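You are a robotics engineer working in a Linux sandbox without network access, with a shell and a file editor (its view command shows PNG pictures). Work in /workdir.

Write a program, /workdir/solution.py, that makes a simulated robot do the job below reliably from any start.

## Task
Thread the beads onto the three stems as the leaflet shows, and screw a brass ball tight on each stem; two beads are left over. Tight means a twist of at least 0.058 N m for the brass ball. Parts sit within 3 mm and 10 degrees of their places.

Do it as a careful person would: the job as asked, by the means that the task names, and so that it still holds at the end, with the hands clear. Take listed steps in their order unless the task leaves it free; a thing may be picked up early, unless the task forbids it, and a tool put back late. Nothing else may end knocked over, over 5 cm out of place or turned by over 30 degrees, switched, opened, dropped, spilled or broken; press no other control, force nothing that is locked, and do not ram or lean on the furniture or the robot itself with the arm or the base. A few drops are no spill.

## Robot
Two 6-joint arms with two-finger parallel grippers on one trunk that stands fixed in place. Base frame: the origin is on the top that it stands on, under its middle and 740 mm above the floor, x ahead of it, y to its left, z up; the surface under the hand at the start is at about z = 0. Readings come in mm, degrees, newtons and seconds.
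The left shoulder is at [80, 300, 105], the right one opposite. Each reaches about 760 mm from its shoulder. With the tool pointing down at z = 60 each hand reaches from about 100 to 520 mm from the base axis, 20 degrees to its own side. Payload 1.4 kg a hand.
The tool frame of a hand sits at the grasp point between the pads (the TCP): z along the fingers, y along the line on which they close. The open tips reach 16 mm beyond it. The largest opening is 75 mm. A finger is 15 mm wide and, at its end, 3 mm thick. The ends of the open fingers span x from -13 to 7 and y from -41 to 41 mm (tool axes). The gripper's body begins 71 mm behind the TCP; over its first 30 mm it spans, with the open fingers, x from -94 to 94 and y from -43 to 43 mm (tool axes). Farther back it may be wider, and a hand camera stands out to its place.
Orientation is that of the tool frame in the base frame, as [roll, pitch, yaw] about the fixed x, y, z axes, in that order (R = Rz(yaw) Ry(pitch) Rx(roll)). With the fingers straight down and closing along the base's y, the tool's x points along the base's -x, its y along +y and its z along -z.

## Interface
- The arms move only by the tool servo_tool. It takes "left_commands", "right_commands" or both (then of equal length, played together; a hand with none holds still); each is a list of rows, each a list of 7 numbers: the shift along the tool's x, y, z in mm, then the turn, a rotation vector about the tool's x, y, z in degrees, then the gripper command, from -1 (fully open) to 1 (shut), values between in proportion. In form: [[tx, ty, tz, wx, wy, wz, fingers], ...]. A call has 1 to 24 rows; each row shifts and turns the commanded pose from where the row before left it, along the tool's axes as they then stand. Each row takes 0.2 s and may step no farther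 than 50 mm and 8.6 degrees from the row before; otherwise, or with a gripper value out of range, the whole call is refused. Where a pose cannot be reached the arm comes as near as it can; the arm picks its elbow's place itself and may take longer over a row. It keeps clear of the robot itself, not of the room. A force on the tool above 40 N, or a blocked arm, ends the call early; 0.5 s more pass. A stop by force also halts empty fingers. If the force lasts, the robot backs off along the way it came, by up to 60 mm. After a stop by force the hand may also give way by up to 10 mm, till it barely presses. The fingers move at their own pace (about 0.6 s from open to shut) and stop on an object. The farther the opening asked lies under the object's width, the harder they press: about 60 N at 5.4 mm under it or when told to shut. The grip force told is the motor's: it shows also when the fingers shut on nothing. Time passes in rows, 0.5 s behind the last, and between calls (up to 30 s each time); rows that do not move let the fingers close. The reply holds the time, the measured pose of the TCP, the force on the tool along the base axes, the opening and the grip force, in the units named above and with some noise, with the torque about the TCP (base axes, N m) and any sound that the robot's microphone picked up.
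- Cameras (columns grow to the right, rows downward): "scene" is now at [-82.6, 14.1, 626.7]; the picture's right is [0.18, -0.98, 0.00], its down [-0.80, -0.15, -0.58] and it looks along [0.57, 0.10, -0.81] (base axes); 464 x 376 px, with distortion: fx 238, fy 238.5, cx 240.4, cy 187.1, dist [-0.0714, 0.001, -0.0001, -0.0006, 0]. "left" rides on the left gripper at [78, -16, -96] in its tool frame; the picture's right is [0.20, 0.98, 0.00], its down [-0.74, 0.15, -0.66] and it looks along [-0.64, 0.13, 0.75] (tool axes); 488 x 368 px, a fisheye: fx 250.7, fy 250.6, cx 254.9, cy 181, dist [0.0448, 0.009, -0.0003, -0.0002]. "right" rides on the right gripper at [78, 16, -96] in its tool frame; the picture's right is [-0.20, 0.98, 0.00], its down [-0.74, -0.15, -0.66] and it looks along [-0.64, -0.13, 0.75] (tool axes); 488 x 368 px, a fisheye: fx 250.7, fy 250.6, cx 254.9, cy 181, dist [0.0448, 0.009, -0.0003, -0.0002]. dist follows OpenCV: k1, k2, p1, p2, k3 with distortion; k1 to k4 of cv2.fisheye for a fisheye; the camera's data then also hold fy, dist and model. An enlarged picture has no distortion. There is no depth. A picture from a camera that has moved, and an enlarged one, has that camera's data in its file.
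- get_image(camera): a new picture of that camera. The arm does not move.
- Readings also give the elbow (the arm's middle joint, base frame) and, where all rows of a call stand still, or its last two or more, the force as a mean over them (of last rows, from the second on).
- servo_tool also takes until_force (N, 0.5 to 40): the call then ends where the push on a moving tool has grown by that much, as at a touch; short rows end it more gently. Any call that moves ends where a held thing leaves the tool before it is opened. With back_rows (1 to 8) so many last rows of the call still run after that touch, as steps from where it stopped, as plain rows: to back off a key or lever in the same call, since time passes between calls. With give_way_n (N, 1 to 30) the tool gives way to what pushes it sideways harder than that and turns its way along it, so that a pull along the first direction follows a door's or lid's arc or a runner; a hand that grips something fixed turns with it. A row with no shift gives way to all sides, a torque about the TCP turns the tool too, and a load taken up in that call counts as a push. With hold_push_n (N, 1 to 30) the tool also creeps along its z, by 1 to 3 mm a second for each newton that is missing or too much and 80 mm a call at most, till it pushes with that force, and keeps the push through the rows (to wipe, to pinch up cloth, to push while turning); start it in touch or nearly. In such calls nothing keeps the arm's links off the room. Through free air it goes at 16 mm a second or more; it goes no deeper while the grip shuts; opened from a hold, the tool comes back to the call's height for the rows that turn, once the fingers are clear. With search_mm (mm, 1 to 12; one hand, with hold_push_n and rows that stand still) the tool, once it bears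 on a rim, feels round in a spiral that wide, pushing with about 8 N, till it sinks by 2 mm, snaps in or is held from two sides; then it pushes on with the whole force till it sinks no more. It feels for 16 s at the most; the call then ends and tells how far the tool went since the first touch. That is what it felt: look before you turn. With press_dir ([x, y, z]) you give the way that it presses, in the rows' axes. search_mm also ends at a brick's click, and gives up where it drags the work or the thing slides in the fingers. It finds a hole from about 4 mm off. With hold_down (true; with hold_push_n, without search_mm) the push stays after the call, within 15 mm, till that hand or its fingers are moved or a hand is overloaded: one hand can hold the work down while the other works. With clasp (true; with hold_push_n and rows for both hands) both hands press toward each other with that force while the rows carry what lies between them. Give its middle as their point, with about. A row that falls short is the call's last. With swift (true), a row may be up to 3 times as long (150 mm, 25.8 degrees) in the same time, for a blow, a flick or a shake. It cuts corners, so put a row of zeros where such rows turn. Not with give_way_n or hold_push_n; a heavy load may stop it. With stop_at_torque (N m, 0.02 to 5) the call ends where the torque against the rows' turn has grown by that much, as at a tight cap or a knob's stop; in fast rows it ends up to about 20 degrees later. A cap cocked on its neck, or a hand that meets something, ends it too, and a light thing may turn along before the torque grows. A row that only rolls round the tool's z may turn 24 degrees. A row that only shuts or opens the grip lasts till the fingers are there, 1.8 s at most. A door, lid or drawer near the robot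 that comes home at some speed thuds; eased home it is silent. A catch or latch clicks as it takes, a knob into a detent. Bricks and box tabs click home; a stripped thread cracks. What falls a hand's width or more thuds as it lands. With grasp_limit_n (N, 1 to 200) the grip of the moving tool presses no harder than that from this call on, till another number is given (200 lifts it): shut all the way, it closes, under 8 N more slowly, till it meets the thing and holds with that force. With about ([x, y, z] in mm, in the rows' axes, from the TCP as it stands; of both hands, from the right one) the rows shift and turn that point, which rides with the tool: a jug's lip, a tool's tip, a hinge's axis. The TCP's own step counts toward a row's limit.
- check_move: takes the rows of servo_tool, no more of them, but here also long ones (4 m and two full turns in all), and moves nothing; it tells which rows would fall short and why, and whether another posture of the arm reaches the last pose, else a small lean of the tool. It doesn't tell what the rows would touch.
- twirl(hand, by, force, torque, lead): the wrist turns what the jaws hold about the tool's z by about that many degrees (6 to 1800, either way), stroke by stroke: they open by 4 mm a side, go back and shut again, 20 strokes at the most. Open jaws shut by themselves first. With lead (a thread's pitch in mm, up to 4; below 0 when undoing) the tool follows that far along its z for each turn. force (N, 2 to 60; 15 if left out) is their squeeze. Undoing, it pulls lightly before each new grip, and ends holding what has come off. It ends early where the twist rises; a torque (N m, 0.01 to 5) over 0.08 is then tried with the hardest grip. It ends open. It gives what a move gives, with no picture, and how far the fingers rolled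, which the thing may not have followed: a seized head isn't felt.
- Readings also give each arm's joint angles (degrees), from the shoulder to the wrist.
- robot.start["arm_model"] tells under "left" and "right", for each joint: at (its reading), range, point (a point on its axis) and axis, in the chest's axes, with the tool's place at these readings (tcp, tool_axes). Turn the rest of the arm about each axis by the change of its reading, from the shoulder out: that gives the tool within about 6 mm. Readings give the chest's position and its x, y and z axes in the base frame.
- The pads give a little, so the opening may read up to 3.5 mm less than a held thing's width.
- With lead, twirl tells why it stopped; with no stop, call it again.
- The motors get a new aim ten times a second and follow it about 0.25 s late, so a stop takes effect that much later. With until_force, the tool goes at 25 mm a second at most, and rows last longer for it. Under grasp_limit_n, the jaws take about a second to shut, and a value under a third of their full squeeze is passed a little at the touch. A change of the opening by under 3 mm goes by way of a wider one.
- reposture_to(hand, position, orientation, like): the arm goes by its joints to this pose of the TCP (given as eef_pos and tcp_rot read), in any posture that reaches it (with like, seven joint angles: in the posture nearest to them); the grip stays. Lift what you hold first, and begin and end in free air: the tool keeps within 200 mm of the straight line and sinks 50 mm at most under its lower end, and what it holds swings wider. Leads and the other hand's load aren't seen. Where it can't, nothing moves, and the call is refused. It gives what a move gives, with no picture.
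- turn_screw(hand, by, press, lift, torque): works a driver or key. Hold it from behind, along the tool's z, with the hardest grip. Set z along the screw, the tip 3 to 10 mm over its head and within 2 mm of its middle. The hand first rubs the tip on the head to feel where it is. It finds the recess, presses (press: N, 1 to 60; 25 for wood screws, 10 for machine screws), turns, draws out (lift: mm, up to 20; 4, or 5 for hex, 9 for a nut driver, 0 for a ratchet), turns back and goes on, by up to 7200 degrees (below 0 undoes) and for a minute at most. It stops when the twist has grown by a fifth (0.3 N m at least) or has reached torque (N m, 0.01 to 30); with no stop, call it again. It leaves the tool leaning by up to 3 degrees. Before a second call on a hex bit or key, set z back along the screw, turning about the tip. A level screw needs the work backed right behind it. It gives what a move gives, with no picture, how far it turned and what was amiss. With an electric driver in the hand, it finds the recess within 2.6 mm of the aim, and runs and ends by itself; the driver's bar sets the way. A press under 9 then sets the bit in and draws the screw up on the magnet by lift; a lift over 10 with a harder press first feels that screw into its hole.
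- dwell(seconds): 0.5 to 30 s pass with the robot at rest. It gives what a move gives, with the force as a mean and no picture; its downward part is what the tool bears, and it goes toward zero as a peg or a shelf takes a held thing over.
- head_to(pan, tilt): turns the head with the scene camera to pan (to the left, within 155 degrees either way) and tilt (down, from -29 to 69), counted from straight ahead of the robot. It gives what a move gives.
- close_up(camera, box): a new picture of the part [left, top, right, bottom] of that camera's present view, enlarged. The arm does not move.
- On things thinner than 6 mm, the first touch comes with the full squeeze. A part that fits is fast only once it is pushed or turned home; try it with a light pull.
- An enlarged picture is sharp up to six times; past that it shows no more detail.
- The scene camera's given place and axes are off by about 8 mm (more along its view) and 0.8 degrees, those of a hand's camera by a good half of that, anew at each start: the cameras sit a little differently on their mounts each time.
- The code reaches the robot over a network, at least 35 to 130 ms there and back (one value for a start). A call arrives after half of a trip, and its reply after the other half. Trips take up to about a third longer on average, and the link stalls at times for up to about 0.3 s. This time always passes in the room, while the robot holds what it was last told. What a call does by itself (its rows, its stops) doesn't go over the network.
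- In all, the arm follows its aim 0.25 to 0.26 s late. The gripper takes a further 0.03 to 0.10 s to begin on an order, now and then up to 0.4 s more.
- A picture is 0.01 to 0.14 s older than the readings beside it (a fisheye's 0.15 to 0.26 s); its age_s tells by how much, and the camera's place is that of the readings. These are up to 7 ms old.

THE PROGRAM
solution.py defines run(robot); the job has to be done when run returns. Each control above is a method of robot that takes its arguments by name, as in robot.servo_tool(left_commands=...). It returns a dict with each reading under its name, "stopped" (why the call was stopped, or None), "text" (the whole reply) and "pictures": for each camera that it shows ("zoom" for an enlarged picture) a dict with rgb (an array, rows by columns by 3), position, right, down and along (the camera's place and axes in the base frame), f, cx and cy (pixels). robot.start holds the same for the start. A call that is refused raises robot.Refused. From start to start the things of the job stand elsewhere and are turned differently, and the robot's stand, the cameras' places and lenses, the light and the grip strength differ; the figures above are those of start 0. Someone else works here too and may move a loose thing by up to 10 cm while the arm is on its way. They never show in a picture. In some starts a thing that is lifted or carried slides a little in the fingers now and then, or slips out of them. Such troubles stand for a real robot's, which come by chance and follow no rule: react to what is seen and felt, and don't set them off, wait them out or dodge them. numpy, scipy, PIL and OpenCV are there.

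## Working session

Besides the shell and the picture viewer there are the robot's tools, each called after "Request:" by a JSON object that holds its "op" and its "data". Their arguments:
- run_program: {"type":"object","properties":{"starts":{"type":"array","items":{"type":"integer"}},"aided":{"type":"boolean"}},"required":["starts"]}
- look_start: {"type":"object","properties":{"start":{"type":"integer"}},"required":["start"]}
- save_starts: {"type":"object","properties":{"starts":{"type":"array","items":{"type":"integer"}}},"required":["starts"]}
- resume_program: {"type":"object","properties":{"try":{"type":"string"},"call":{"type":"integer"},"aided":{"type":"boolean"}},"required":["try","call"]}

Start 0 reads:
time: 0.0
left_eef_pos: [397.3, 292.9, 112.6]
left_tcp_rot: [-179.2, -0.7, -179.6]
left_ft_force: [-0.6, 0.3, 0.6]
left_ft_torque: [-0.01, 0.03, 0.01]
left_width: 75.0
left_grip_force: 0.1
left_joint angles: [0.7, 25.1, 0.0, 76.8, 78.8, 89.2, 1.1]
left_elbow: [190.7, 297.6, 343.9]
right_eef_pos: [398.7, -293.9, 121.3]
right_tcp_rot: [179.2, -1.0, 179.4]
right_ft_force: [-0.3, 0.3, 0.1]
right_ft_torque: [0.03, -0.01, -0.02]
right_width: 75.1
right_grip_force: 0.1
right_joint angles: [0.5, 25.9, 0.0, 73.7, 81.4, 89.2, 1.1]
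right_elbow: [193.0, -297.9, 344.8]
chest position: [-0.2, 0.0, 104.9]
chest axes: [[1.0, 0.0, 0.0], [0.0, 1.0, 0.0], [0.0, 0.0, 1.0]]
head pan, tilt: [10.3, 54.5]
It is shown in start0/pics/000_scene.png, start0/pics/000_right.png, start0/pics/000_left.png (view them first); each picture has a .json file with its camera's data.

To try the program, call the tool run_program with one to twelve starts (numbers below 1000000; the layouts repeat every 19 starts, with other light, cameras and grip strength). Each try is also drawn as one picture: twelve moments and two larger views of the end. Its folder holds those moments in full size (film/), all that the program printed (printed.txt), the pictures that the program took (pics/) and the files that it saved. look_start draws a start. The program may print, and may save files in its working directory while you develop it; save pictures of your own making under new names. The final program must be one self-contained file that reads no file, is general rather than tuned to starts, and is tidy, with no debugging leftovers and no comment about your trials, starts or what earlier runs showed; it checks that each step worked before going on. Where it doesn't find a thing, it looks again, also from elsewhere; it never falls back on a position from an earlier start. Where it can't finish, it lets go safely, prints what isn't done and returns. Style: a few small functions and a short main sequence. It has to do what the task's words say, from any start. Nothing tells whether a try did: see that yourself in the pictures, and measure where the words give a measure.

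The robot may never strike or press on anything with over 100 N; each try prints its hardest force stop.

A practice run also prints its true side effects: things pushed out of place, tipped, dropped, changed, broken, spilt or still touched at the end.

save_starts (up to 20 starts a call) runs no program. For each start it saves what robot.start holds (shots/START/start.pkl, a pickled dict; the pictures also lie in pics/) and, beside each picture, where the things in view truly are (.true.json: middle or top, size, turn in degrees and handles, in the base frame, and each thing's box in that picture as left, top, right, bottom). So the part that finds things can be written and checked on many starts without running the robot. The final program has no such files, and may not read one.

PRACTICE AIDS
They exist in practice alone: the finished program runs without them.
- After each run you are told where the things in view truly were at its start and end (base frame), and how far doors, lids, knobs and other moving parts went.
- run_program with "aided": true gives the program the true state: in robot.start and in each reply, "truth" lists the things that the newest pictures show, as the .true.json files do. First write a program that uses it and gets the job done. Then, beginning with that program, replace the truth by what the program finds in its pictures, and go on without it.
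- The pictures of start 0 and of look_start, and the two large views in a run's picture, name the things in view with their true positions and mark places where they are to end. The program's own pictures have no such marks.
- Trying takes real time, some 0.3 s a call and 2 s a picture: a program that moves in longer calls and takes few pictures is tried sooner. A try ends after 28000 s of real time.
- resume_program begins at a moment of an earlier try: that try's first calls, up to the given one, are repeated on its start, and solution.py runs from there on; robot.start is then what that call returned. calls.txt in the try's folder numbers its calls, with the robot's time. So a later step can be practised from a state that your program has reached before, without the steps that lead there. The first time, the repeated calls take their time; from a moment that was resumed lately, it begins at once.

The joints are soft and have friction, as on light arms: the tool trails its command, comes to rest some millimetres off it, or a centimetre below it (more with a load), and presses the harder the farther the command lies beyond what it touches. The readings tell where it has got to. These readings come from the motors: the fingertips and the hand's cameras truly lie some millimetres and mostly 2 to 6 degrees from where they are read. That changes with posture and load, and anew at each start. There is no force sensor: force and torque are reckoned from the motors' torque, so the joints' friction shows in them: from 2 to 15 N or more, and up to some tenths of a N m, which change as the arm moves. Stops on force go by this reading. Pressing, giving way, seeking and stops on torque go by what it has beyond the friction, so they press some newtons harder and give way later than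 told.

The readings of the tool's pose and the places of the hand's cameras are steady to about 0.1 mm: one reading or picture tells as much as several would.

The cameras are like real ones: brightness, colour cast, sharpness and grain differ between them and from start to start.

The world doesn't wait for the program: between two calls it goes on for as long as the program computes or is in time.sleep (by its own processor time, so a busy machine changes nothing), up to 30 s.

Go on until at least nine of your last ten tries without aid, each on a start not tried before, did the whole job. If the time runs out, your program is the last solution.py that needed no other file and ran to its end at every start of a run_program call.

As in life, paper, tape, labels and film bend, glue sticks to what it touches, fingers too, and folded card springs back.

```bash
cd /workdir; ls -laR . | head -50; cat start0/pics/*.json; nproc; free -g; python3 -V; pip list 2>/dev/null
```

```text
.:
total 16
drwxr-xr-x  4 agent agent 4096 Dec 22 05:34 .
drwxr-xr-x 22 root  root  4096 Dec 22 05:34 ..
drwxr-xr-x  2 agent agent 4096 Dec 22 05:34 pics
drwxr-xr-x  3 agent agent 4096 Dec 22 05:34 start0

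./pics:
total 8
drwxr-xr-x 2 agent agent 4096 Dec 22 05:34 .
drwxr-xr-x 4 agent agent 4096 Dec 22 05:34 ..

./start0:
total 12
drwxr-xr-x 3 agent agent 4096 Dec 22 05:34 .
drwxr-xr-x 4 agent agent 4096 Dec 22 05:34 ..
drwxr-xr-x 2 agent agent 4096 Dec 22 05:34 pics

./start0/pics:
total 712
drwxr-xr-x 2 agent agent   4096 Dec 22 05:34 .
drwxr-xr-x 3 agent agent   4096 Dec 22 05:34 ..
-rw-r--r-- 1 agent agent    272 Jan  1  1970 000_left.json
-rw-r--r-- 1 agent agent 232630 Jan  1  1970 000_left.png
-rw-r--r-- 1 agent agent    272 Jan  1  1970 000_right.json
-rw-r--r-- 1 agent agent 218692 Jan  1  1970 000_right.png
-rw-r--r-- 1 agent agent    271 Jan  1  1970 000_scene.json
-rw-r--r-- 1 agent agent 252304 Jan  1  1970 000_scene.png
{"position": [322.1, 277.2, 209.8], "right": [-0.2097, 0.9776, -0.0112], "down": [0.7451, 0.1672, 0.6457], "along": [0.6332, 0.1271, -0.7635], "f": 250.7, "cx": 254.9, "cy": 181.0, "fy": 250.6, "dist": [0.0448, 0.009, -0.0003, -0.0002], "model": "fisheye", "age_s": 0.227}{"position": [322.9, -278.4, 218.7], "right": [0.2122, 0.9772, 0.0096], "down": [0.7483, -0.1688, 0.6416], "along": [0.6286, -0.1289, -0.767], "f": 250.7, "cx": 254.9, "cy": 181.0, "fy": 250.6, "dist": [0.0448, 0.009, -0.0003, -0.0002], "model": "fisheye", "age_s": 0.177}{"position": [-82.6, 14.1, 626.7], "right": [0.179, -0.9839, 0.0], "down": [-0.8012, -0.1457, -0.5803], "along": [0.571, 0.1039, -0.8144], "f": 238.0, "cx": 240.4, "cy": 187.1, "fy": 238.5, "dist": [-0.0714, 0.001, -0.0001, -0.0006, 0], "model": "radial", "age_s": 0.044}2
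               total        used        free      shared  buff/cache   available
Mem:               3           0           3           0           0           3
Swap:              0           0           0
Python 3.13.15
```

View /workdir/start0/pics/000_scene.png

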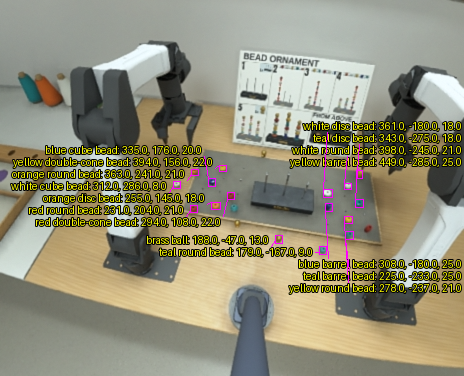

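View /workdir/start0/pics/000_right.png

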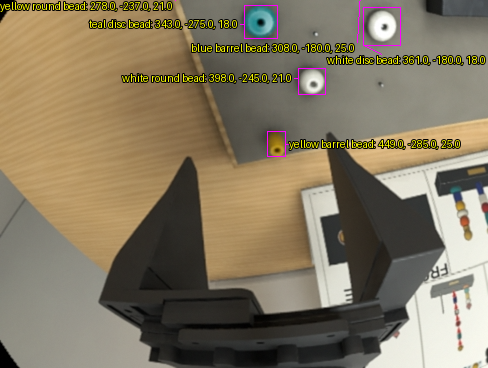

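View /workdir/start0/pics/000_left.png

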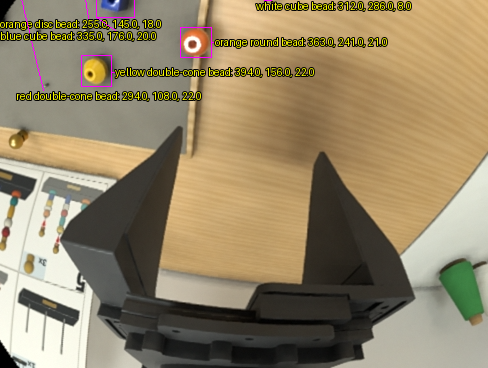

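Request:
{"op": "save_starts", "data": {"starts": [0,1,2,3,4,5,6,7,8,9,10,11,12,13,14,15,16,17,18]}}

```text
shots/0: start.pkl, pics/000_scene.true.json, pics/000_right.true.json, pics/000_left.true.json
shots/1: start.pkl, pics/000_scene.true.json, pics/000_right.true.json, pics/000_left.true.json
shots/2: start.pkl, pics/000_scene.true.json, pics/000_right.true.json, pics/000_left.true.json
shots/3: start.pkl, pics/000_scene.true.json, pics/000_right.true.json, pics/000_left.true.json
shots/4: start.pkl, pics/000_scene.true.json, pics/000_right.true.json, pics/000_left.true.json
shots/5: start.pkl, pics/000_scene.true.json, pics/000_right.true.json, pics/000_left.true.json
shots/6: start.pkl, pics/000_scene.true.json, pics/000_right.true.json, pics/000_left.true.json
shots/7: start.pkl, pics/000_scene.true.json, pics/000_right.true.json, pics/000_left.true.json
shots/8: start.pkl, pics/000_scene.true.json, pics/000_right.true.json, pics/000_left.true.json
shots/9: start.pkl, pics/000_scene.true.json, pics/000_right.true.json, pics/000_left.true.json
shots/10: start.pkl, pics/000_scene.true.json, pics/000_right.true.json, pics/000_left.true.json
shots/11: start.pkl, pics/000_scene.true.json, pics/000_right.true.json, pics/000_left.true.json
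shots/12: start.pkl, pics/000_scene.true.json, pics/000_right.true.json, pics/000_left.true.json
shots/13: start.pkl, pics/000_scene.true.json, pics/000_right.true.json, pics/000_left.true.json
shots/14: start.pkl, pics/000_scene.true.json, pics/000_right.true.json, pics/000_left.true.json
shots/15: start.pkl, pics/000_scene.true.json, pics/000_right.true.json, pics/000_left.true.json
shots/16: start.pkl, pics/000_scene.true.json, pics/000_right.true.json, pics/000_left.true.json
shots/17: start.pkl, pics/000_scene.true.json, pics/000_right.true.json, pics/000_left.true.json
shots/18: start.pkl, pics/000_scene.true.json, pics/000_right.true.json, pics/000_left.true.json
```

Request:
{"op": "look_start", "data": {"start": 1}}

```text
time: 0.0
left_eef_pos: [397.2, 293.3, 112.2]
left_tcp_rot: [-179.3, -0.6, -179.8]
left_ft_force: [0.0, -0.4, -0.1]
left_ft_torque: [-0.01, -0.01, -0.03]
left_width: 75.0
left_grip_force: 0.0
left_joint angles: [0.7, 25.0, 0.0, 77.0, 78.6, 89.3, 0.8]
left_elbow: [190.3, 298.1, 348.3]
right_eef_pos: [398.5, -293.5, 120.8]
right_tcp_rot: [179.3, -1.1, 179.6]
right_ft_force: [0.0, 0.3, -0.4]
right_ft_torque: [0.04, -0.06, -0.02]
right_width: 75.2
right_grip_force: 0.1
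right_joint angles: [0.6, 26.0, 0.0, 73.7, 81.4, 89.3, 1.1]
right_elbow: [197.4, -299.7, 338.3]
chest position: [0.1, 0.1, 105.1]
chest axes: [[1.0, 0.0, 0.0], [0.0, 1.0, 0.0], [0.0, 0.0, 1.0]]
head pan, tilt: [15.7, 50.3]
pictures: runs/002_start1/pics/000_scene.png, runs/002_start1/pics/000_right.png, runs/002_start1/pics/000_left.png
```

```bash
cd /workdir; cat shots/0/pics/000_scene.true.json; echo; ls shots/0/pics; python3 -c "
import pickle,pprint
d=pickle.load(open('shots/0/start.pkl','rb'))
for k,v in d.items():
    if k=='pictures':
        for c,p in v.items(): print(c,{a:(b if a!='rgb' else b.shape) for a,b in p.items()})
    else: print(k,end=': '); pprint.pprint(v,width=200)
"; python3 -c "import cv2,scipy,numpy;print(cv2.__version__,scipy.__version__,numpy.__version__)"; python3 -c "import torch"; python3 -c "import sklearn";python3 -c "import matplotlib"; which gcc g++
```

```text
{"time_s": 0.0, "things": [{"name": "orange disc bead", "centre": [255.0, 145.0, 18.0], "size": [25.0, 25.0, 11.0], "yaw": -90.0, "tilt": 0, "foot_top_z": [12.0, 23.0], "box": [211, 202, 220, 209]}, {"name": "teal round bead", "centre": [179.0, -167.0, 9.0], "size": [21.0, 21.0, 18.0], "yaw": 103.0, "tilt": 180, "foot_top_z": [0.0, 18.0], "box": [319, 246, 326, 254]}, {"name": "yellow barrel bead", "centre": [449.0, -285.0, 25.0], "size": [16.0, 16.0, 25.0], "yaw": 148.0, "tilt": 0, "foot_top_z": [12.0, 37.0], "box": [356, 170, 362, 178]}, {"name": "white round bead", "centre": [398.0, -245.0, 21.0], "size": [21.0, 21.0, 18.0], "yaw": -123.0, "tilt": 0, "foot_top_z": [12.0, 30.0], "box": [344, 183, 351, 189]}, {"name": "red double-cone bead", "centre": [294.0, 108.0, 22.0], "size": [22.0, 22.0, 19.0], "yaw": -169.0, "tilt": 0, "foot_top_z": [12.0, 31.0], "box": [227, 192, 234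, 199]}, {"name": "blue barrel bead", "centre": [308.0, -180.0, 25.0], "size": [16.0, 16.0, 25.0], "yaw": -90.0, "tilt": 0, "foot_top_z": [12.0, 37.0], "box": [325, 203, 332, 211]}, {"name": "white cube bead", "centre": [312.0, 286.0, 8.0], "size": [16.0, 16.0, 16.0], "yaw": 131.0, "tilt": 0, "foot_top_z": [0.0, 16.0], "box": [173, 181, 180, 188]}, {"name": "red round bead", "centre": [231.0, 204.0, 21.0], "size": [21.0, 21.0, 18.0], "yaw": -177.0, "tilt": 0, "foot_top_z": [12.0, 30.0], "box": [190, 205, 197, 212]}, {"name": "teal barrel bead", "centre": [225.0, -233.0, 25.0], "size": [16.0, 16.0, 25.0], "yaw": 24.0, "tilt": 0, "foot_top_z": [12.0, 37.0], "box": [345, 231, 353, 239]}, {"name": "yellow double-cone bead", "centre": [394.0, 156.0, 22.0], "size": [22.0, 22.0, 19.0], "yaw": 9.0, "tilt": 0, "foot_top_z": [12.0, 31.0], "box": [219, 165, 226, 171]}, {"name": "teal disc bead", "centre": [343.0, -275.0, 18.0], "size": [25.0, 25.0, 11.0], "yaw": -115.0, "tilt": 0, "foot_top_z": [12.0, 23.0], "box": [355, 199, 363, 207]}, {"name": "blue cube bead", "centre": [335.0, 176.0, 20.0], "size": [16.0, 16.0, 16.0], "yaw": -101.0, "tilt": 0, "foot_top_z": [12.0, 28.0], "box": [208, 178, 215, 186]}, {"name": "yellow round bead", "centre": [278.0, -237.0, 21.0], "size": [21.0, 21.0, 18.0], "yaw": 23.0, "tilt": 0, "foot_top_z": [12.0, 30.0], "box": [344, 216, 352, 223]}, {"name": "white disc bead", "centre": [361.0, -180.0, 18.0], "size": [25.0, 25.0, 11.0], "yaw": -90.0, "tilt": 0, "foot_top_z": [12.0, 23.0], "box": [323, 189, 332, 197]}, {"name": "orange round bead", "centre": [363.0, 241.0, 21.0], "size": [21.0, 21.0, 18.0], "yaw": -86.0, "tilt": 0, "foot_top_z": [12.0, 30.0], "box": [191, 169, 198, 175]}, {"name": "brass ball", "centre": [188.0, -47.0, 13.0], "size": [18.0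, 18.0, 26.0], "yaw": 0.0, "tilt": 0, "foot_top_z": [0.0, 26.0], "box": [275, 235, 282, 243]}]}
000_left.json
000_left.png
000_left.true.json
000_right.json
000_right.png
000_right.true.json
000_scene.json
000_scene.png
000_scene.true.json
stopped: None
text: ('time: 0.0\n'
 'left_eef_pos: [397.3, 292.9, 112.6]\n'
 'left_tcp_rot: [-179.2, -0.7, -179.6]\n'
 'left_ft_force: [-0.6, 0.3, 0.6]\n'
 'left_ft_torque: [-0.01, 0.03, 0.01]\n'
 'left_width: 75.0\n'
 'left_grip_force: 0.1\n'
 'left_joint angles: [0.7, 25.1, 0.0, 76.8, 78.8, 89.2, 1.1]\n'
 'left_elbow: [190.7, 297.6, 343.9]\n'
 'right_eef_pos: [398.7, -293.9, 121.3]\n'
 'right_tcp_rot: [179.2, -1.0, 179.4]\n'
 'right_ft_force: [-0.3, 0.3, 0.1]\n'
 'right_ft_torque: [0.03, -0.01, -0.02]\n'
 'right_width: 75.1\n'
 'right_grip_force: 0.1\n'
 'right_joint angles: [0.5, 25.9, 0.0, 73.7, 81.4, 89.2, 1.1]\n'
 'right_elbow: [193.0, -297.9, 344.8]\n'
 'chest position: [-0.2, 0.0, 104.9]\n'
 'chest axes: [[1.0, 0.0, 0.0], [0.0, 1.0, 0.0], [0.0, 0.0, 1.0]]\n'
 'head pan, tilt: [10.3, 54.5]')
time: 0.0
left_eef_pos: [397.3, 292.9, 112.6]
left_tcp_rot: [-179.2, -0.7, -179.6]
left_ft_force: [-0.6, 0.3, 0.6]
left_ft_torque: [-0.01, 0.03, 0.01]
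left_width: 75.0
left_grip_force: 0.1
left_joint angles: [0.7, 25.1, 0.0, 76.8, 78.8, 89.2, 1.1]
left_elbow: [190.7, 297.6, 343.9]
right_eef_pos: [398.7, -293.9, 121.3]
right_tcp_rot: [179.2, -1.0, 179.4]
right_ft_force: [-0.3, 0.3, 0.1]
right_ft_torque: [0.03, -0.01, -0.02]
right_width: 75.1
right_grip_force: 0.1
right_joint angles: [0.5, 25.9, 0.0, 73.7, 81.4, 89.2, 1.1]
right_elbow: [193.0, -297.9, 344.8]
chest position: [-0.2, 0.0, 104.9]
chest axes: [[1.0, 0.0, 0.0], [0.0, 1.0, 0.0], [0.0, 0.0, 1.0]]
head pan, tilt: [10.3, 54.5]
scene {'position': array([-82.6,  14.1, 626.7]), 'right': array([ 0.179 , -0.9839,  0.    ]), 'down': array([-0.8012, -0.1457, -0.5803]), 'along': array([ 0.571 ,  0.1039, -0.8144]), 'f': 238.0, 'cx': 240.4, 'cy': 187.1, 'fy': 238.5, 'dist': array([-0.0714,  0.001 , -0.0001, -0.0006,  0.    ]), 'model': 'radial', 'age_s': 0.044, 'rgb': (376, 464, 3)}
right {'position': array([ 322.9, -278.4,  218.7]), 'right': array([0.2122, 0.9772, 0.0096]), 'down': array([ 0.7483, -0.1688,  0.6416]), 'along': array([ 0.6286, -0.1289, -0.767 ]), 'f': 250.7, 'cx': 254.9, 'cy': 181.0, 'fy': 250.6, 'dist': array([ 0.0448,  0.009 , -0.0003, -0.0002]), 'model': 'fisheye', 'age_s': 0.177, 'rgb': (368, 488, 3)}
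left {'position': array([322.1, 277.2, 209.8]), 'right': array([-0.2097,  0.9776, -0.0112]), 'down': array([0.7451, 0.1672, 0.6457]), 'along': array([ 0.6332,  0.1271, -0.7635]), 'f': 250.7, 'cx': 254.9, 'cy': 181.0, 'fy': 250.6, 'dist': array([ 0.0448,  0.009 , -0.0003, -0.0002]), 'model': 'fisheye', 'age_s': 0.227, 'rgb': (368, 488, 3)}
arm_model: {'left': {'at': [0.7, 25.14, 0.0, 76.79, 78.76, 89.21, 1.08],
          'axis': [[0.0, 0.0, -1.0], [0.0122, 0.9999, 0.0], [0.0, 0.0, 0.0], [0.0122, 0.9999, 0.0], [0.0122, 0.9999, 0.0], [0.9999, -0.0122, -0.0119], [0.0121, 0.0136, 0.9998]],
          'point': [[60.0, 300.0, -40.9], [80.0, 299.7, 0.0], [80.0, 299.7, 0.0], [192.1, 298.4, 239.0], [444.2, 295.3, 247.1], [482.8, 294.9, 172.6], [442.9, 294.9, 137.8]],
          'range': [[-148.0, 173.0], [-88.0, 118.0], [0.0, 0.0], [2.0, 175.0], [-88.0, 88.0], [2.0, 178.0], [-118.0, 118.0]],
          'slides': [False, False, False, False, False, False, False],
          'tcp': [397.3, 292.8, 7.4],
          'tool_axes': [[-0.9999, -0.0066, 0.0122], [-0.0068, 0.9999, -0.0136], [-0.0121, -0.0136, -0.9998]]},
 'right': {'at': [0.52, 25.9, 0.0, 73.72, 81.4, 89.18, 1.08],
           'axis': [[0.0, 0.0, 1.0], [-0.0091, 1.0, 0.0], [0.0, 0.0, 0.0], [-0.0091, 1.0, 0.0], [-0.0091, 1.0, 0.0], [-0.9998, -0.0091, 0.0177], [-0.0179, 0.0141, -0.9997]],
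           'point': [[60.0, -300.0, -40.9], [80.0, -299.8, 0.0], [80.0, -299.8, 0.0], [195.3, -298.7, 237.5], [446.9, -296.4, 255.7], [485.1, -296.1, 181.0], [444.9, -296.0, 146.4]],
           'range': [[-148.0, 173.0], [-88.0, 118.0], [0.0, 0.0], [2.0, 175.0], [-88.0, 88.0], [2.0, 178.0], [-118.0, 118.0]],
           'slides': [False, False, False, False, False, False, False],
           'tcp': [398.6, -293.7, 16.3],
           'tool_axes': [[-0.9998, 0.0098, 0.018], [0.01, 0.9999, 0.0139], [-0.0179, 0.0141, -0.9997]]}}
4.12.0 1.16.1 2.3.5Traceback (most recent call last):
  File "<string>", line 1, in <module>
    import torch
ModuleNotFoundError: No module named 'torch'
Traceback (most recent call last):
  File "<string>", line 1, in <module>
    import sklearn
ModuleNotFoundError: No module named 'sklearn'
Traceback (most recent call last):
  File "<string>", line 1, in <module>
    import matplotlib
ModuleNotFoundError: No module named 'matplotlib'
which: no gcc in (/usr/local/sbin:/usr/local/bin:/usr/sbin:/usr/bin:/sbin:/bin)
which: no g++ in (/usr/local/sbin:/usr/local/bin:/usr/sbin:/usr/bin:/sbin:/bin)
```

View /workdir/runs/002_start1/pics/000_scene.png

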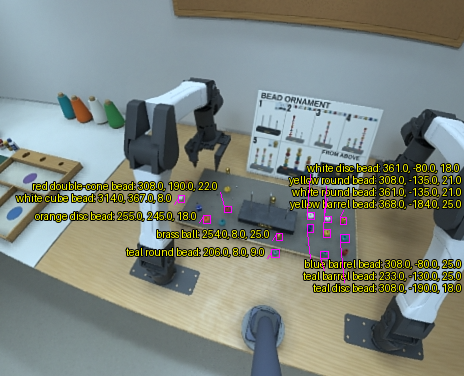

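```bash
cd /workdir; cat > solution.py <<'E'
import numpy as np
def run(robot):
    for box in ([225,40,385,160],[235,60,305,115],[300,60,385,120],[230,100,310,150],[300,105,385,160],[170,140,270,230],[240,150,330,250],[300,160,400,265],[160,120,400,280]):
        r=robot.close_up(camera="scene",box=box)
        p=r["pictures"]
        print({c:{a:(b if a!='rgb' else b.shape) for a,b in q.items()} for c,q in p.items()})
        print(r["text"])
    print(r.keys())
E
python3 - <<'E'
import json
for s in range(19):
    names={}
    for c in ('scene','left','right'):
        for t in json.load(open(f'/workdir/shots/{s}/pics/000_{c}.true.json'))['things']:
            names[t['name']+str(t['centre'])]=t
    print(s,len(names))
    for t in sorted(names.values(),key=lambda t:t['name']): print('   ',t['name'],t['centre'],t['size'],t['yaw'],t['tilt'], {k:v for k,v in t.items() if k not in ('name','centre','size','yaw','tilt','foot_top_z','box')} or '')
E
```

```text
0 16
    blue barrel bead [308.0, -180.0, 25.0] [16.0, 16.0, 25.0] -90.0 0 
    blue cube bead [335.0, 176.0, 20.0] [16.0, 16.0, 16.0] -101.0 0 
    brass ball [188.0, -47.0, 13.0] [18.0, 18.0, 26.0] 0.0 0 
    orange disc bead [255.0, 145.0, 18.0] [25.0, 25.0, 11.0] -90.0 0 
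    orange round bead [363.0, 241.0, 21.0] [21.0, 21.0, 18.0] -86.0 0 
    red double-cone bead [294.0, 108.0, 22.0] [22.0, 22.0, 19.0] -169.0 0 
    red round bead [231.0, 204.0, 21.0] [21.0, 21.0, 18.0] -177.0 0 
    teal barrel bead [225.0, -233.0, 25.0] [16.0, 16.0, 25.0] 24.0 0 
    teal disc bead [343.0, -275.0, 18.0] [25.0, 25.0, 11.0] -115.0 0 
    teal round bead [179.0, -167.0, 9.0] [21.0, 21.0, 18.0] 103.0 180 
    white cube bead [312.0, 286.0, 8.0] [16.0, 16.0, 16.0] 131.0 0 
    white disc bead [361.0, -180.0, 18.0] [25.0, 25.0, 11.0] -90.0 0 
    white round bead [398.0, -245.0, 21.0] [21.0, 21.0, 18.0] -123.0 0 
    yellow barrel bead [449.0, -285.0, 25.0] [16.0, 16.0, 25.0] 148.0 0 
    yellow double-cone bead [394.0, 156.0, 22.0] [22.0, 22.0, 19.0] 9.0 0 
    yellow round bead [278.0, -237.0, 21.0] [21.0, 21.0, 18.0] 23.0 0 
1 16
    blue barrel bead [308.0, -80.0, 25.0] [16.0, 16.0, 25.0] -90.0 0 
    blue cube bead [286.0, 283.0, 20.0] [16.0, 16.0, 16.0] -142.0 0 
    brass ball [254.0, 8.0, 25.0] [18.0, 18.0, 26.0] -6.0 0 
    orange disc bead [255.0, 245.0, 18.0] [25.0, 25.0, 11.0] -90.0 0 
    orange round bead [388.0, 378.0, 9.0] [21.0, 21.0, 18.0] 18.0 0 
    red double-cone bead [308.0, 190.0, 22.0] [22.0, 22.0, 19.0] -90.0 0 
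    red round bead [243.0, 384.0, 9.0] [21.0, 21.0, 18.0] 101.0 0 
    teal barrel bead [233.0, -130.0, 25.0] [16.0, 16.0, 25.0] -11.0 0 
    teal disc bead [308.0, -190.0, 18.0] [25.0, 25.0, 11.0] -90.0 0 
    teal round bead [206.0, 8.0, 9.0] [21.0, 21.0, 18.0] 123.0 0 
    white cube bead [314.0, 367.0, 8.0] [16.0, 16.0, 16.0] -169.0 90 
    white disc bead [361.0, -80.0, 18.0] [25.0, 25.0, 11.0] -90.0 0 
    white round bead [361.0, -135.0, 21.0] [21.0, 21.0, 18.0] -90.0 0 
    yellow barrel bead [368.0, -184.0, 25.0] [16.0, 16.0, 25.0] -73.0 0 
    yellow double-cone bead [389.0, 217.0, 22.0] [22.0, 22.0, 19.0] 89.0 0 
    yellow round bead [308.0, -135.0, 21.0] [21.0, 21.0, 18.0] -90.0 0 
2 16
    blue barrel bead [308.0, -130.0, 25.0] [16.0, 16.0, 25.0] -90.0 0 
    blue cube bead [281.0, 222.0, 20.0] [16.0, 16.0, 16.0] 146.0 0 
    brass ball [381.0, 80.0, 25.0] [18.0, 18.0, 26.0] -104.0 0 
    orange disc bead [108.0, 131.0, 6.0] [25.0, 25.0, 11.0] -117.0 0 
    orange round bead [340.0, 253.0, 21.0] [21.0, 21.0, 18.0] 36.0 0 
    red double-cone bead [308.0, 140.0, 22.0] [22.0, 22.0, 19.0] -90.0 0 
    red round bead [234.0, 335.0, 9.0] [21.0, 21.0, 18.0] 114.0 0 
    teal barrel bead [255.0, -185.0, 25.0] [16.0, 16.0, 25.0] -90.0 0 
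    teal disc bead [321.0, -244.0, 18.0] [25.0, 25.0, 11.0] 101.0 0 
    teal round bead [260.0, -151.0, 21.0] [21.0, 21.0, 18.0] 11.0 0 
    white cube bead [295.0, 318.0, 8.0] [16.0, 16.0, 16.0] 126.0 90 
    white disc bead [403.0, -80.0, 18.0] [25.0, 25.0, 11.0] -171.0 0 
    white round bead [430.0, -171.0, 21.0] [21.0, 21.0, 18.0] 89.0 0 
    yellow barrel bead [468.0, -220.0, 25.0] [16.0, 16.0, 25.0] 4.0 0 
    yellow double-cone bead [361.0, 195.0, 22.0] [22.0, 22.0, 19.0] -90.0 0 
    yellow round bead [308.0, -185.0, 21.0] [21.0, 21.0, 18.0] -90.0 0 
3 16
    blue barrel bead [308.0, -80.0, 25.0] [16.0, 16.0, 25.0] -90.0 0 
    blue cube bead [308.0, 245.0, 20.0] [16.0, 16.0, 16.0] -90.0 0 
    brass ball [446.0, 156.0, 25.0] [18.0, 18.0, 26.0] -120.0 0 
    orange disc bead [212.0, 166.0, 11.0] [25.0, 25.0, 11.0] 13.0 51 
    orange round bead [396.0, 357.0, 9.0] [21.0, 21.0, 18.0] 53.0 0 
    red double-cone bead [315.0, 199.0, 22.0] [22.0, 22.0, 19.0] -139.0 0 
    red round bead [176.0, 309.0, 9.0] [21.0, 21.0, 18.0] 123.0 0 
    teal barrel bead [209.0, -127.0, 13.0] [16.0, 16.0, 25.0] 110.0 0 
    teal disc bead [308.0, -190.0, 18.0] [25.0, 25.0, 11.0] -90.0 0 
    teal round bead [234.0, 18.0, 21.0] [21.0, 21.0, 18.0] -49.0 0 
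    white cube bead [272.0, 331.0, 20.0] [16.0, 16.0, 16.0] 116.0 0 
    white disc bead [392.0, -14.0, 18.0] [25.0, 25.0, 11.0] -41.0 0 
    white round bead [356.0, -119.0, 21.0] [21.0, 21.0, 18.0] 6.0 0 
    yellow barrel bead [412.0, -173.0, 25.0] [16.0, 16.0, 25.0] 54.0 0 
    yellow double-cone bead [402.0, 278.0, 22.0] [22.0, 22.0, 19.0] 0.0 0 
    yellow round bead [273.0, -119.0, 21.0] [21.0, 21.0, 18.0] 115.0 0 
4 16
    blue barrel bead [324.0, -114.0, 25.0] [16.0, 16.0, 25.0] 92.0 0 
    blue cube bead [308.0, 195.0, 20.0] [16.0, 16.0, 16.0] -90.0 0 
    brass ball [438.0, 164.0, 25.0] [18.0, 18.0, 26.0] 153.0 0 
    orange disc bead [213.0, 222.0, 12.0] [25.0, 25.0, 11.0] 107.0 72 
    orange round bead [418.0, 271.0, 21.0] [21.0, 21.0, 18.0] 147.0 0 
    red double-cone bead [322.0, 161.0, 22.0] [22.0, 22.0, 19.0] -12.0 0 
    red round bead [245.0, 289.0, 21.0] [21.0, 21.0, 18.0] 37.0 0 
    teal barrel bead [255.0, -185.0, 25.0] [16.0, 16.0, 25.0] -90.0 0 
    teal disc bead [303.0, -224.0, 18.0] [25.0, 25.0, 11.0] 12.0 0 
    teal round bead [251.0, -12.0, 21.0] [21.0, 21.0, 18.0] 95.0 0 
    white cube bead [343.0, 317.0, 8.0] [16.0, 16.0, 16.0] 108.0 0 
    white disc bead [457.0, -73.0, 18.0] [25.0, 25.0, 11.0] -81.0 0 
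    white round bead [361.0, -185.0, 21.0] [21.0, 21.0, 18.0] -90.0 0 
    yellow barrel bead [401.0, -234.0, 25.0] [16.0, 16.0, 25.0] -18.0 0 
    yellow double-cone bead [430.0, 212.0, 22.0] [22.0, 22.0, 19.0] 150.0 0 
    yellow round bead [292.0, -163.0, 21.0] [21.0, 21.0, 18.0] -127.0 0 
5 16
    blue barrel bead [258.0, -180.0, 25.0] [16.0, 16.0, 25.0] -90.0 0 
    blue cube bead [266.0, 173.0, 20.0] [16.0, 16.0, 16.0] 27.0 0 
    brass ball [418.0, 6.0, 25.0] [18.0, 18.0, 26.0] 18.0 0 
    orange disc bead [180.0, 201.0, 18.0] [25.0, 25.0, 11.0] 87.0 0 
    orange round bead [293.0, 296.0, 9.0] [21.0, 21.0, 18.0] 162.0 0 
    red double-cone bead [235.0, 134.0, 22.0] [22.0, 22.0, 19.0] 92.0 0 
    red round bead [119.0, 230.0, 9.0] [21.0, 21.0, 18.0] 118.0 0 
    teal barrel bead [111.0, -234.0, 13.0] [16.0, 16.0, 25.0] -61.0 0 
    teal disc bead [261.0, -308.0, 18.0] [25.0, 25.0, 11.0] -78.0 0 
    teal round bead [183.0, -147.0, 21.0] [21.0, 21.0, 18.0] -6.0 0 
    white cube bead [236.0, 266.0, 8.0] [16.0, 16.0, 16.0] 153.0 90 
    white disc bead [311.0, -180.0, 18.0] [25.0, 25.0, 11.0] -90.0 0 
    white round bead [311.0, -235.0, 21.0] [21.0, 21.0, 18.0] -90.0 0 
    yellow barrel bead [329.0, -287.0, 25.0] [16.0, 16.0, 25.0] 38.0 0 
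    yellow double-cone bead [313.0, 224.0, 22.0] [22.0, 22.0, 19.0] 118.0 0 
    yellow round bead [271.0, -216.0, 21.0] [21.0, 21.0, 18.0] 92.0 0 
6 16
    blue barrel bead [308.0, -80.0, 25.0] [16.0, 16.0, 25.0] -90.0 0 
    blue cube bead [308.0, 245.0, 20.0] [16.0, 16.0, 16.0] -90.0 0 
    brass ball [212.0, 81.0, 13.0] [18.0, 18.0, 26.0] 93.0 0 
    orange disc bead [109.0, 144.0, 6.0] [25.0, 25.0, 11.0] -52.0 0 
    orange round bead [393.0, 332.0, 21.0] [21.0, 21.0, 18.0] 141.0 0 
    red double-cone bead [330.0, 193.0, 22.0] [22.0, 22.0, 19.0] 28.0 0 
    red round bead [241.0, 292.0, 21.0] [21.0, 21.0, 18.0] -162.0 0 
    teal barrel bead [190.0, -165.0, 13.0] [16.0, 16.0, 25.0] -167.0 0 
    teal disc bead [293.0, -253.0, 6.0] [25.0, 25.0, 11.0] 80.0 0 
    teal round bead [254.0, -98.0, 21.0] [21.0, 21.0, 18.0] -52.0 0 
    white cube bead [317.0, 327.0, 20.0] [16.0, 16.0, 16.0] 63.0 0 
    white disc bead [361.0, -80.0, 18.0] [25.0, 25.0, 11.0] -90.0 0 
    white round bead [352.0, -154.0, 21.0] [21.0, 21.0, 18.0] -57.0 0 
    yellow barrel bead [392.0, -195.0, 25.0] [16.0, 16.0, 25.0] -36.0 0 
    yellow double-cone bead [361.0, 245.0, 22.0] [22.0, 22.0, 19.0] -90.0 0 
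    yellow round bead [308.0, -135.0, 21.0] [21.0, 21.0, 18.0] -90.0 0 
7 16
    blue barrel bead [308.0, -130.0, 25.0] [16.0, 16.0, 25.0] -90.0 0 
    blue cube bead [308.0, 195.0, 20.0] [16.0, 16.0, 16.0] -90.0 0 
    brass ball [198.0, 89.0, 13.0] [18.0, 18.0, 26.0] -178.0 0 
    orange disc bead [236.0, 208.0, 18.0] [25.0, 25.0, 11.0] -31.0 0 
    orange round bead [389.0, 228.0, 21.0] [21.0, 21.0, 18.0] 158.0 0 
    red double-cone bead [308.0, 140.0, 22.0] [22.0, 22.0, 19.0] -90.0 0 
    red round bead [255.0, 250.0, 21.0] [21.0, 21.0, 18.0] -90.0 0 
    teal barrel bead [232.0, -165.0, 25.0] [16.0, 16.0, 25.0] -50.0 0 
    teal disc bead [268.0, -293.0, 11.0] [25.0, 25.0, 11.0] -20.0 53 
    teal round bead [234.0, -99.0, 21.0] [21.0, 21.0, 18.0] 91.0 0 
    white cube bead [335.0, 311.0, 8.0] [16.0, 16.0, 16.0] -1.0 0 
    white disc bead [361.0, -130.0, 18.0] [25.0, 25.0, 11.0] -90.0 0 
    white round bead [386.0, -216.0, 21.0] [21.0, 21.0, 18.0] 75.0 0 
    yellow barrel bead [430.0, -260.0, 25.0] [16.0, 16.0, 25.0] -22.0 0 
    yellow double-cone bead [443.0, 193.0, 22.0] [22.0, 22.0, 19.0] -96.0 0 
    yellow round bead [310.0, -173.0, 21.0] [21.0, 21.0, 18.0] 8.0 0 
8 16
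    blue barrel bead [333.0, -175.0, 25.0] [16.0, 16.0, 25.0] -111.0 0 
    blue cube bead [308.0, 145.0, 20.0] [16.0, 16.0, 16.0] -90.0 0 
    brass ball [235.0, -22.0, 25.0] [18.0, 18.0, 26.0] 4.0 0 
    orange disc bead [121.0, 60.0, 6.0] [25.0, 25.0, 11.0] 10.0 0 
    orange round bead [385.0, 287.0, 9.0] [21.0, 21.0, 18.0] 151.0 0 
    red double-cone bead [308.0, 90.0, 22.0] [22.0, 22.0, 19.0] -90.0 0 
    red round bead [279.0, 309.0, 9.0] [21.0, 21.0, 18.0] 163.0 0 
    teal barrel bead [210.0, -250.0, 13.0] [16.0, 16.0, 25.0] -123.0 0 
    teal disc bead [338.0, -285.0, 18.0] [25.0, 25.0, 11.0] 83.0 0 
    teal round bead [288.0, -179.0, 21.0] [21.0, 21.0, 18.0] 99.0 0 
    white cube bead [308.0, 200.0, 20.0] [16.0, 16.0, 16.0] -90.0 0 
    white disc bead [412.0, -123.0, 18.0] [25.0, 25.0, 11.0] -79.0 0 
    white round bead [426.0, -218.0, 21.0] [21.0, 21.0, 18.0] -58.0 0 
    yellow barrel bead [427.0, -282.0, 25.0] [16.0, 16.0, 25.0] -29.0 0 
    yellow double-cone bead [361.0, 145.0, 22.0] [22.0, 22.0, 19.0] -90.0 0 
    yellow round bead [308.0, -235.0, 21.0] [21.0, 21.0, 18.0] -90.0 0 
9 16
    blue barrel bead [299.0, -202.0, 25.0] [16.0, 16.0, 25.0] 10.0 0 
    blue cube bead [308.0, 145.0, 20.0] [16.0, 16.0, 16.0] -90.0 0 
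    brass ball [242.0, 252.0, 13.0] [18.0, 18.0, 26.0] 13.0 0 
    orange disc bead [244.0, 183.0, 18.0] [25.0, 25.0, 11.0] 10.0 0 
    orange round bead [429.0, 221.0, 21.0] [21.0, 21.0, 18.0] 52.0 0 
    red double-cone bead [332.0, 92.0, 22.0] [22.0, 22.0, 19.0] -144.0 0 
    red round bead [283.0, 236.0, 21.0] [21.0, 21.0, 18.0] 166.0 0 
    teal barrel bead [255.0, -235.0, 25.0] [16.0, 16.0, 25.0] -90.0 0 
    teal disc bead [301.0, -343.0, 11.0] [25.0, 25.0, 11.0] 31.0 53 
    teal round bead [225.0, -180.0, 21.0] [21.0, 21.0, 18.0] -165.0 0 
    white cube bead [308.0, 200.0, 20.0] [16.0, 16.0, 16.0] -90.0 0 
    white disc bead [449.0, -173.0, 18.0] [25.0, 25.0, 11.0] 114.0 0 
    white round bead [351.0, -250.0, 21.0] [21.0, 21.0, 18.0] 0.0 0 
    yellow barrel bead [408.0, -331.0, 25.0] [16.0, 16.0, 25.0] -38.0 0 
    yellow double-cone bead [411.0, 139.0, 22.0] [22.0, 22.0, 19.0] 57.0 0 
    yellow round bead [308.0, -235.0, 21.0] [21.0, 21.0, 18.0] -90.0 0 
10 16
    blue barrel bead [268.0, -201.0, 25.0] [16.0, 16.0, 25.0] 174.0 0 
    blue cube bead [258.0, 145.0, 20.0] [16.0, 16.0, 16.0] -90.0 0 
    brass ball [384.0, 264.0, 13.0] [18.0, 18.0, 26.0] 131.0 0 
    orange disc bead [179.0, 188.0, 18.0] [25.0, 25.0, 11.0] -143.0 0 
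    orange round bead [318.0, 298.0, 9.0] [21.0, 21.0, 18.0] 25.0 0 
    red double-cone bead [258.0, 90.0, 22.0] [22.0, 22.0, 19.0] -90.0 0 
    red round bead [140.0, 234.0, 9.0] [21.0, 21.0, 18.0] -58.0 0 
    teal barrel bead [205.0, -235.0, 25.0] [16.0, 16.0, 25.0] -90.0 0 
    teal disc bead [258.0, -308.0, 18.0] [25.0, 25.0, 11.0] -21.0 0 
    teal round bead [123.0, -130.0, 9.0] [21.0, 21.0, 18.0] -179.0 0 
    white cube bead [241.0, 230.0, 20.0] [16.0, 16.0, 16.0] 160.0 0 
    white disc bead [311.0, -180.0, 18.0] [25.0, 25.0, 11.0] -90.0 0 
    white round bead [311.0, -235.0, 21.0] [21.0, 21.0, 18.0] -90.0 0 
    yellow barrel bead [359.0, -258.0, 25.0] [16.0, 16.0, 25.0] -58.0 0 
    yellow double-cone bead [364.0, 177.0, 22.0] [22.0, 22.0, 19.0] -95.0 0 
    yellow round bead [258.0, -235.0, 21.0] [21.0, 21.0, 18.0] -90.0 0 
11 16
    blue barrel bead [308.0, -230.0, 25.0] [16.0, 16.0, 25.0] -90.0 0 
    blue cube bead [334.0, 103.0, 20.0] [16.0, 16.0, 16.0] -94.0 0 
    brass ball [208.0, -97.0, 13.0] [18.0, 18.0, 26.0] -152.0 0 
    orange disc bead [212.0, 96.0, 11.0] [25.0, 25.0, 11.0] -68.0 52 
    orange round bead [404.0, 141.0, 21.0] [21.0, 21.0, 18.0] 60.0 0 
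    red double-cone bead [308.0, 40.0, 22.0] [22.0, 22.0, 19.0] -90.0 0 
    red round bead [275.0, 192.0, 21.0] [21.0, 21.0, 18.0] -49.0 0 
    teal barrel bead [255.0, -285.0, 25.0] [16.0, 16.0, 25.0] -90.0 0 
    teal disc bead [282.0, -398.0, 6.0] [25.0, 25.0, 11.0] -75.0 0 
    teal round bead [230.0, -221.0, 21.0] [21.0, 21.0, 18.0] -180.0 0 
    white cube bead [308.0, 150.0, 20.0] [16.0, 16.0, 16.0] -90.0 0 
    white disc bead [420.0, -257.0, 18.0] [25.0, 25.0, 11.0] 2.0 0 
    white round bead [439.0, -316.0, 21.0] [21.0, 21.0, 18.0] -38.0 0 
    yellow barrel bead [405.0, -400.0, 8.0] [16.0, 16.0, 25.0] -176.0 87 
    yellow double-cone bead [432.0, 87.0, 22.0] [22.0, 22.0, 19.0] -92.0 0 
    yellow round bead [340.0, -291.0, 21.0] [21.0, 21.0, 18.0] 156.0 0 
12 16
    blue barrel bead [345.0, -181.0, 25.0] [16.0, 16.0, 25.0] 94.0 0 
    blue cube bead [308.0, 145.0, 20.0] [16.0, 16.0, 16.0] -90.0 0 
    brass ball [390.0, -21.0, 25.0] [18.0, 18.0, 26.0] 25.0 0 
    orange disc bead [266.0, 162.0, 18.0] [25.0, 25.0, 11.0] -121.0 0 
    orange round bead [410.0, 287.0, 9.0] [21.0, 21.0, 18.0] -34.0 180 
    red double-cone bead [291.0, 75.0, 22.0] [22.0, 22.0, 19.0] -173.0 0 
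    red round bead [206.0, 233.0, 9.0] [21.0, 21.0, 18.0] 48.0 0 
    teal barrel bead [255.0, -235.0, 25.0] [16.0, 16.0, 25.0] -90.0 0 
    teal disc bead [308.0, -290.0, 18.0] [25.0, 25.0, 11.0] -90.0 0 
    teal round bead [200.0, -137.0, 10.0] [21.0, 21.0, 18.0] 64.0 136 
    white cube bead [308.0, 200.0, 20.0] [16.0, 16.0, 16.0] -90.0 0 
    white disc bead [414.0, -108.0, 18.0] [25.0, 25.0, 11.0] 175.0 0 
    white round bead [412.0, -231.0, 21.0] [21.0, 21.0, 18.0] 177.0 0 
    yellow barrel bead [430.0, -265.0, 25.0] [16.0, 16.0, 25.0] -25.0 0 
    yellow double-cone bead [361.0, 145.0, 22.0] [22.0, 22.0, 19.0] -90.0 0 
    yellow round bead [305.0, -218.0, 21.0] [21.0, 21.0, 18.0] -91.0 0 
13 16
    blue barrel bead [308.0, -80.0, 25.0] [16.0, 16.0, 25.0] -90.0 0 
    blue cube bead [308.0, 245.0, 20.0] [16.0, 16.0, 16.0] -90.0 0 
    brass ball [257.0, 356.0, 13.0] [18.0, 18.0, 26.0] -33.0 0 
    orange disc bead [200.0, 213.0, 6.0] [25.0, 25.0, 11.0] 22.0 0 
    orange round bead [361.0, 300.0, 21.0] [21.0, 21.0, 18.0] -90.0 0 
    red double-cone bead [308.0, 190.0, 22.0] [22.0, 22.0, 19.0] -90.0 0 
    red round bead [158.0, 267.0, 9.0] [21.0, 21.0, 18.0] 168.0 0 
    teal barrel bead [225.0, -149.0, 25.0] [16.0, 16.0, 25.0] 159.0 0 
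    teal disc bead [384.0, -318.0, 6.0] [25.0, 25.0, 11.0] -20.0 0 
    teal round bead [255.0, -80.0, 21.0] [21.0, 21.0, 18.0] -90.0 0 
    white cube bead [308.0, 300.0, 20.0] [16.0, 16.0, 16.0] -90.0 0 
    white disc bead [376.0, -71.0, 18.0] [25.0, 25.0, 11.0] -62.0 0 
    white round bead [449.0, -162.0, 21.0] [21.0, 21.0, 18.0] 50.0 0 
    yellow barrel bead [428.0, -261.0, 13.0] [16.0, 16.0, 25.0] -18.0 0 
    yellow double-cone bead [361.0, 245.0, 22.0] [22.0, 22.0, 19.0] -90.0 0 
    yellow round bead [308.0, -135.0, 21.0] [21.0, 21.0, 18.0] -90.0 0 
14 16
    blue barrel bead [308.0, -280.0, 25.0] [16.0, 16.0, 25.0] -90.0 0 
    blue cube bead [308.0, 45.0, 20.0] [16.0, 16.0, 16.0] -90.0 0 
    brass ball [393.0, 95.0, 25.0] [18.0, 18.0, 26.0] 18.0 0 
    orange disc bead [255.0, 45.0, 18.0] [25.0, 25.0, 11.0] -90.0 0 
    orange round bead [346.0, 218.0, 9.0] [21.0, 21.0, 18.0] 25.0 0 
    red double-cone bead [308.0, -10.0, 22.0] [22.0, 22.0, 19.0] -90.0 0 
    red round bead [255.0, 100.0, 21.0] [21.0, 21.0, 18.0] -90.0 0 
    teal barrel bead [194.0, -342.0, 8.0] [16.0, 16.0, 25.0] 87.0 87 
    teal disc bead [272.0, -430.0, 18.0] [25.0, 25.0, 11.0] -106.0 0 
    teal round bead [189.0, -291.0, 10.0] [21.0, 21.0, 18.0] 136.0 118 
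    white cube bead [308.0, 100.0, 20.0] [16.0, 16.0, 16.0] -90.0 0 
    white disc bead [416.0, -256.0, 18.0] [25.0, 25.0, 11.0] -166.0 0 
    white round bead [416.0, -344.0, 21.0] [21.0, 21.0, 18.0] -3.0 0 
    yellow barrel bead [410.0, -443.0, 13.0] [16.0, 16.0, 25.0] -121.0 0 
    yellow double-cone bead [468.0, 48.0, 22.0] [22.0, 22.0, 19.0] 130.0 0 
    yellow round bead [308.0, -335.0, 21.0] [21.0, 21.0, 18.0] -90.0 0 
15 16
    blue barrel bead [301.0, -136.0, 25.0] [16.0, 16.0, 25.0] 141.0 0 
    blue cube bead [258.0, 195.0, 20.0] [16.0, 16.0, 16.0] -90.0 0 
    brass ball [144.0, -38.0, 13.0] [18.0, 18.0, 26.0] 77.0 0 
    orange disc bead [133.0, 218.0, 6.0] [25.0, 25.0, 11.0] 96.0 180 
    orange round bead [353.0, 321.0, 9.0] [21.0, 21.0, 18.0] 142.0 0 
    red double-cone bead [247.0, 149.0, 22.0] [22.0, 22.0, 19.0] 138.0 0 
    red round bead [177.0, 276.0, 21.0] [21.0, 21.0, 18.0] -8.0 0 
    teal barrel bead [132.0, -167.0, 13.0] [16.0, 16.0, 25.0] -20.0 180 
    teal disc bead [258.0, -240.0, 18.0] [25.0, 25.0, 11.0] -90.0 0 
    teal round bead [175.0, -112.0, 21.0] [21.0, 21.0, 18.0] 20.0 0 
    white cube bead [277.0, 307.0, 8.0] [16.0, 16.0, 16.0] -112.0 0 
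    white disc bead [381.0, -71.0, 18.0] [25.0, 25.0, 11.0] 86.0 0 
    white round bead [334.0, -186.0, 21.0] [21.0, 21.0, 18.0] 165.0 0 
    yellow barrel bead [368.0, -250.0, 25.0] [16.0, 16.0, 25.0] 55.0 0 
    yellow double-cone bead [392.0, 231.0, 22.0] [22.0, 22.0, 19.0] -37.0 0 
    yellow round bead [258.0, -185.0, 21.0] [21.0, 21.0, 18.0] -90.0 0 
16 16
    blue barrel bead [258.0, -180.0, 25.0] [16.0, 16.0, 25.0] -90.0 0 
    blue cube bead [258.0, 145.0, 20.0] [16.0, 16.0, 16.0] -90.0 0 
    brass ball [354.0, -149.0, 25.0] [18.0, 18.0, 26.0] 21.0 0 
    orange disc bead [180.0, 210.0, 18.0] [25.0, 25.0, 11.0] -165.0 0 
    orange round bead [339.0, 268.0, 9.0] [21.0, 21.0, 18.0] 50.0 0 
    red double-cone bead [248.0, 97.0, 22.0] [22.0, 22.0, 19.0] -75.0 0 
    red round bead [176.0, 266.0, 9.0] [21.0, 21.0, 18.0] 147.0 0 
    teal barrel bead [205.0, -235.0, 25.0] [16.0, 16.0, 25.0] -90.0 0 
    teal disc bead [268.0, -301.0, 18.0] [25.0, 25.0, 11.0] -169.0 0 
    teal round bead [191.0, -151.0, 21.0] [21.0, 21.0, 18.0] -31.0 0 
    white cube bead [227.0, 267.0, 8.0] [16.0, 16.0, 16.0] 147.0 0 
    white disc bead [412.0, -160.0, 18.0] [25.0, 25.0, 11.0] -81.0 0 
    white round bead [419.0, -226.0, 21.0] [21.0, 21.0, 18.0] -149.0 0 
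    yellow barrel bead [371.0, -290.0, 25.0] [16.0, 16.0, 25.0] 89.0 0 
    yellow double-cone bead [400.0, 194.0, 22.0] [22.0, 22.0, 19.0] 41.0 0 
    yellow round bead [258.0, -235.0, 21.0] [21.0, 21.0, 18.0] -90.0 0 
17 16
    blue barrel bead [252.0, -163.0, 25.0] [16.0, 16.0, 25.0] 125.0 0 
    blue cube bead [258.0, 145.0, 20.0] [16.0, 16.0, 16.0] -90.0 0 
    brass ball [417.0, 138.0, 25.0] [18.0, 18.0, 26.0] 86.0 0 
    orange disc bead [205.0, 145.0, 18.0] [25.0, 25.0, 11.0] -90.0 0 
    orange round bead [394.0, 231.0, 21.0] [21.0, 21.0, 18.0] -45.0 0 
    red double-cone bead [265.0, 98.0, 22.0] [22.0, 22.0, 19.0] -36.0 2 
    red round bead [203.0, 274.0, 9.0] [21.0, 21.0, 18.0] -138.0 0 
    teal barrel bead [185.0, -237.0, 25.0] [16.0, 16.0, 25.0] -109.0 0 
    teal disc bead [229.0, -327.0, 18.0] [25.0, 25.0, 11.0] -88.0 0 
    teal round bead [183.0, -126.0, 21.0] [21.0, 21.0, 18.0] -148.0 0 
    white cube bead [258.0, 200.0, 20.0] [16.0, 16.0, 16.0] -90.0 0 
    white disc bead [311.0, -180.0, 18.0] [25.0, 25.0, 11.0] -90.0 0 
    white round bead [321.0, -255.0, 21.0] [21.0, 21.0, 18.0] -72.0 0 
    yellow barrel bead [367.0, -325.0, 25.0] [16.0, 16.0, 25.0] 59.0 0 
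    yellow double-cone bead [353.0, 181.0, 22.0] [22.0, 22.0, 19.0] 60.0 0 
    yellow round bead [268.0, -217.0, 21.0] [21.0, 21.0, 18.0] -47.0 0 
18 16
    blue barrel bead [258.0, -130.0, 25.0] [16.0, 16.0, 25.0] -90.0 0 
    blue cube bead [234.0, 246.0, 20.0] [16.0, 16.0, 16.0] 5.0 0 
    brass ball [422.0, -78.0, 25.0] [18.0, 18.0, 26.0] -136.0 0 
    orange disc bead [179.0, 219.0, 18.0] [25.0, 25.0, 11.0] -167.0 0 
    orange round bead [345.0, 262.0, 21.0] [21.0, 21.0, 18.0] -90.0 0 
    red double-cone bead [258.0, 140.0, 22.0] [22.0, 22.0, 19.0] -90.0 0 
    red round bead [140.0, 276.0, 9.0] [21.0, 21.0, 18.0] 125.0 180 
    teal barrel bead [205.0, -185.0, 25.0] [16.0, 16.0, 25.0] -90.0 0 
    teal disc bead [258.0, -240.0, 18.0] [25.0, 25.0, 11.0] -90.0 0 
    teal round bead [205.0, -130.0, 21.0] [21.0, 21.0, 18.0] -90.0 0 
    white cube bead [285.0, 279.0, 20.0] [16.0, 16.0, 16.0] 38.0 0 
    white disc bead [350.0, -109.0, 18.0] [25.0, 25.0, 11.0] -93.0 0 
    white round bead [429.0, -199.0, 21.0] [21.0, 21.0, 18.0] -111.0 0 
    yellow barrel bead [399.0, -268.0, 25.0] [16.0, 16.0, 25.0] -117.0 0 
    yellow double-cone bead [311.0, 195.0, 22.0] [22.0, 22.0, 19.0] -90.0 0 
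    yellow round bead [258.0, -185.0, 21.0] [21.0, 21.0, 18.0] -90.0 0 
```

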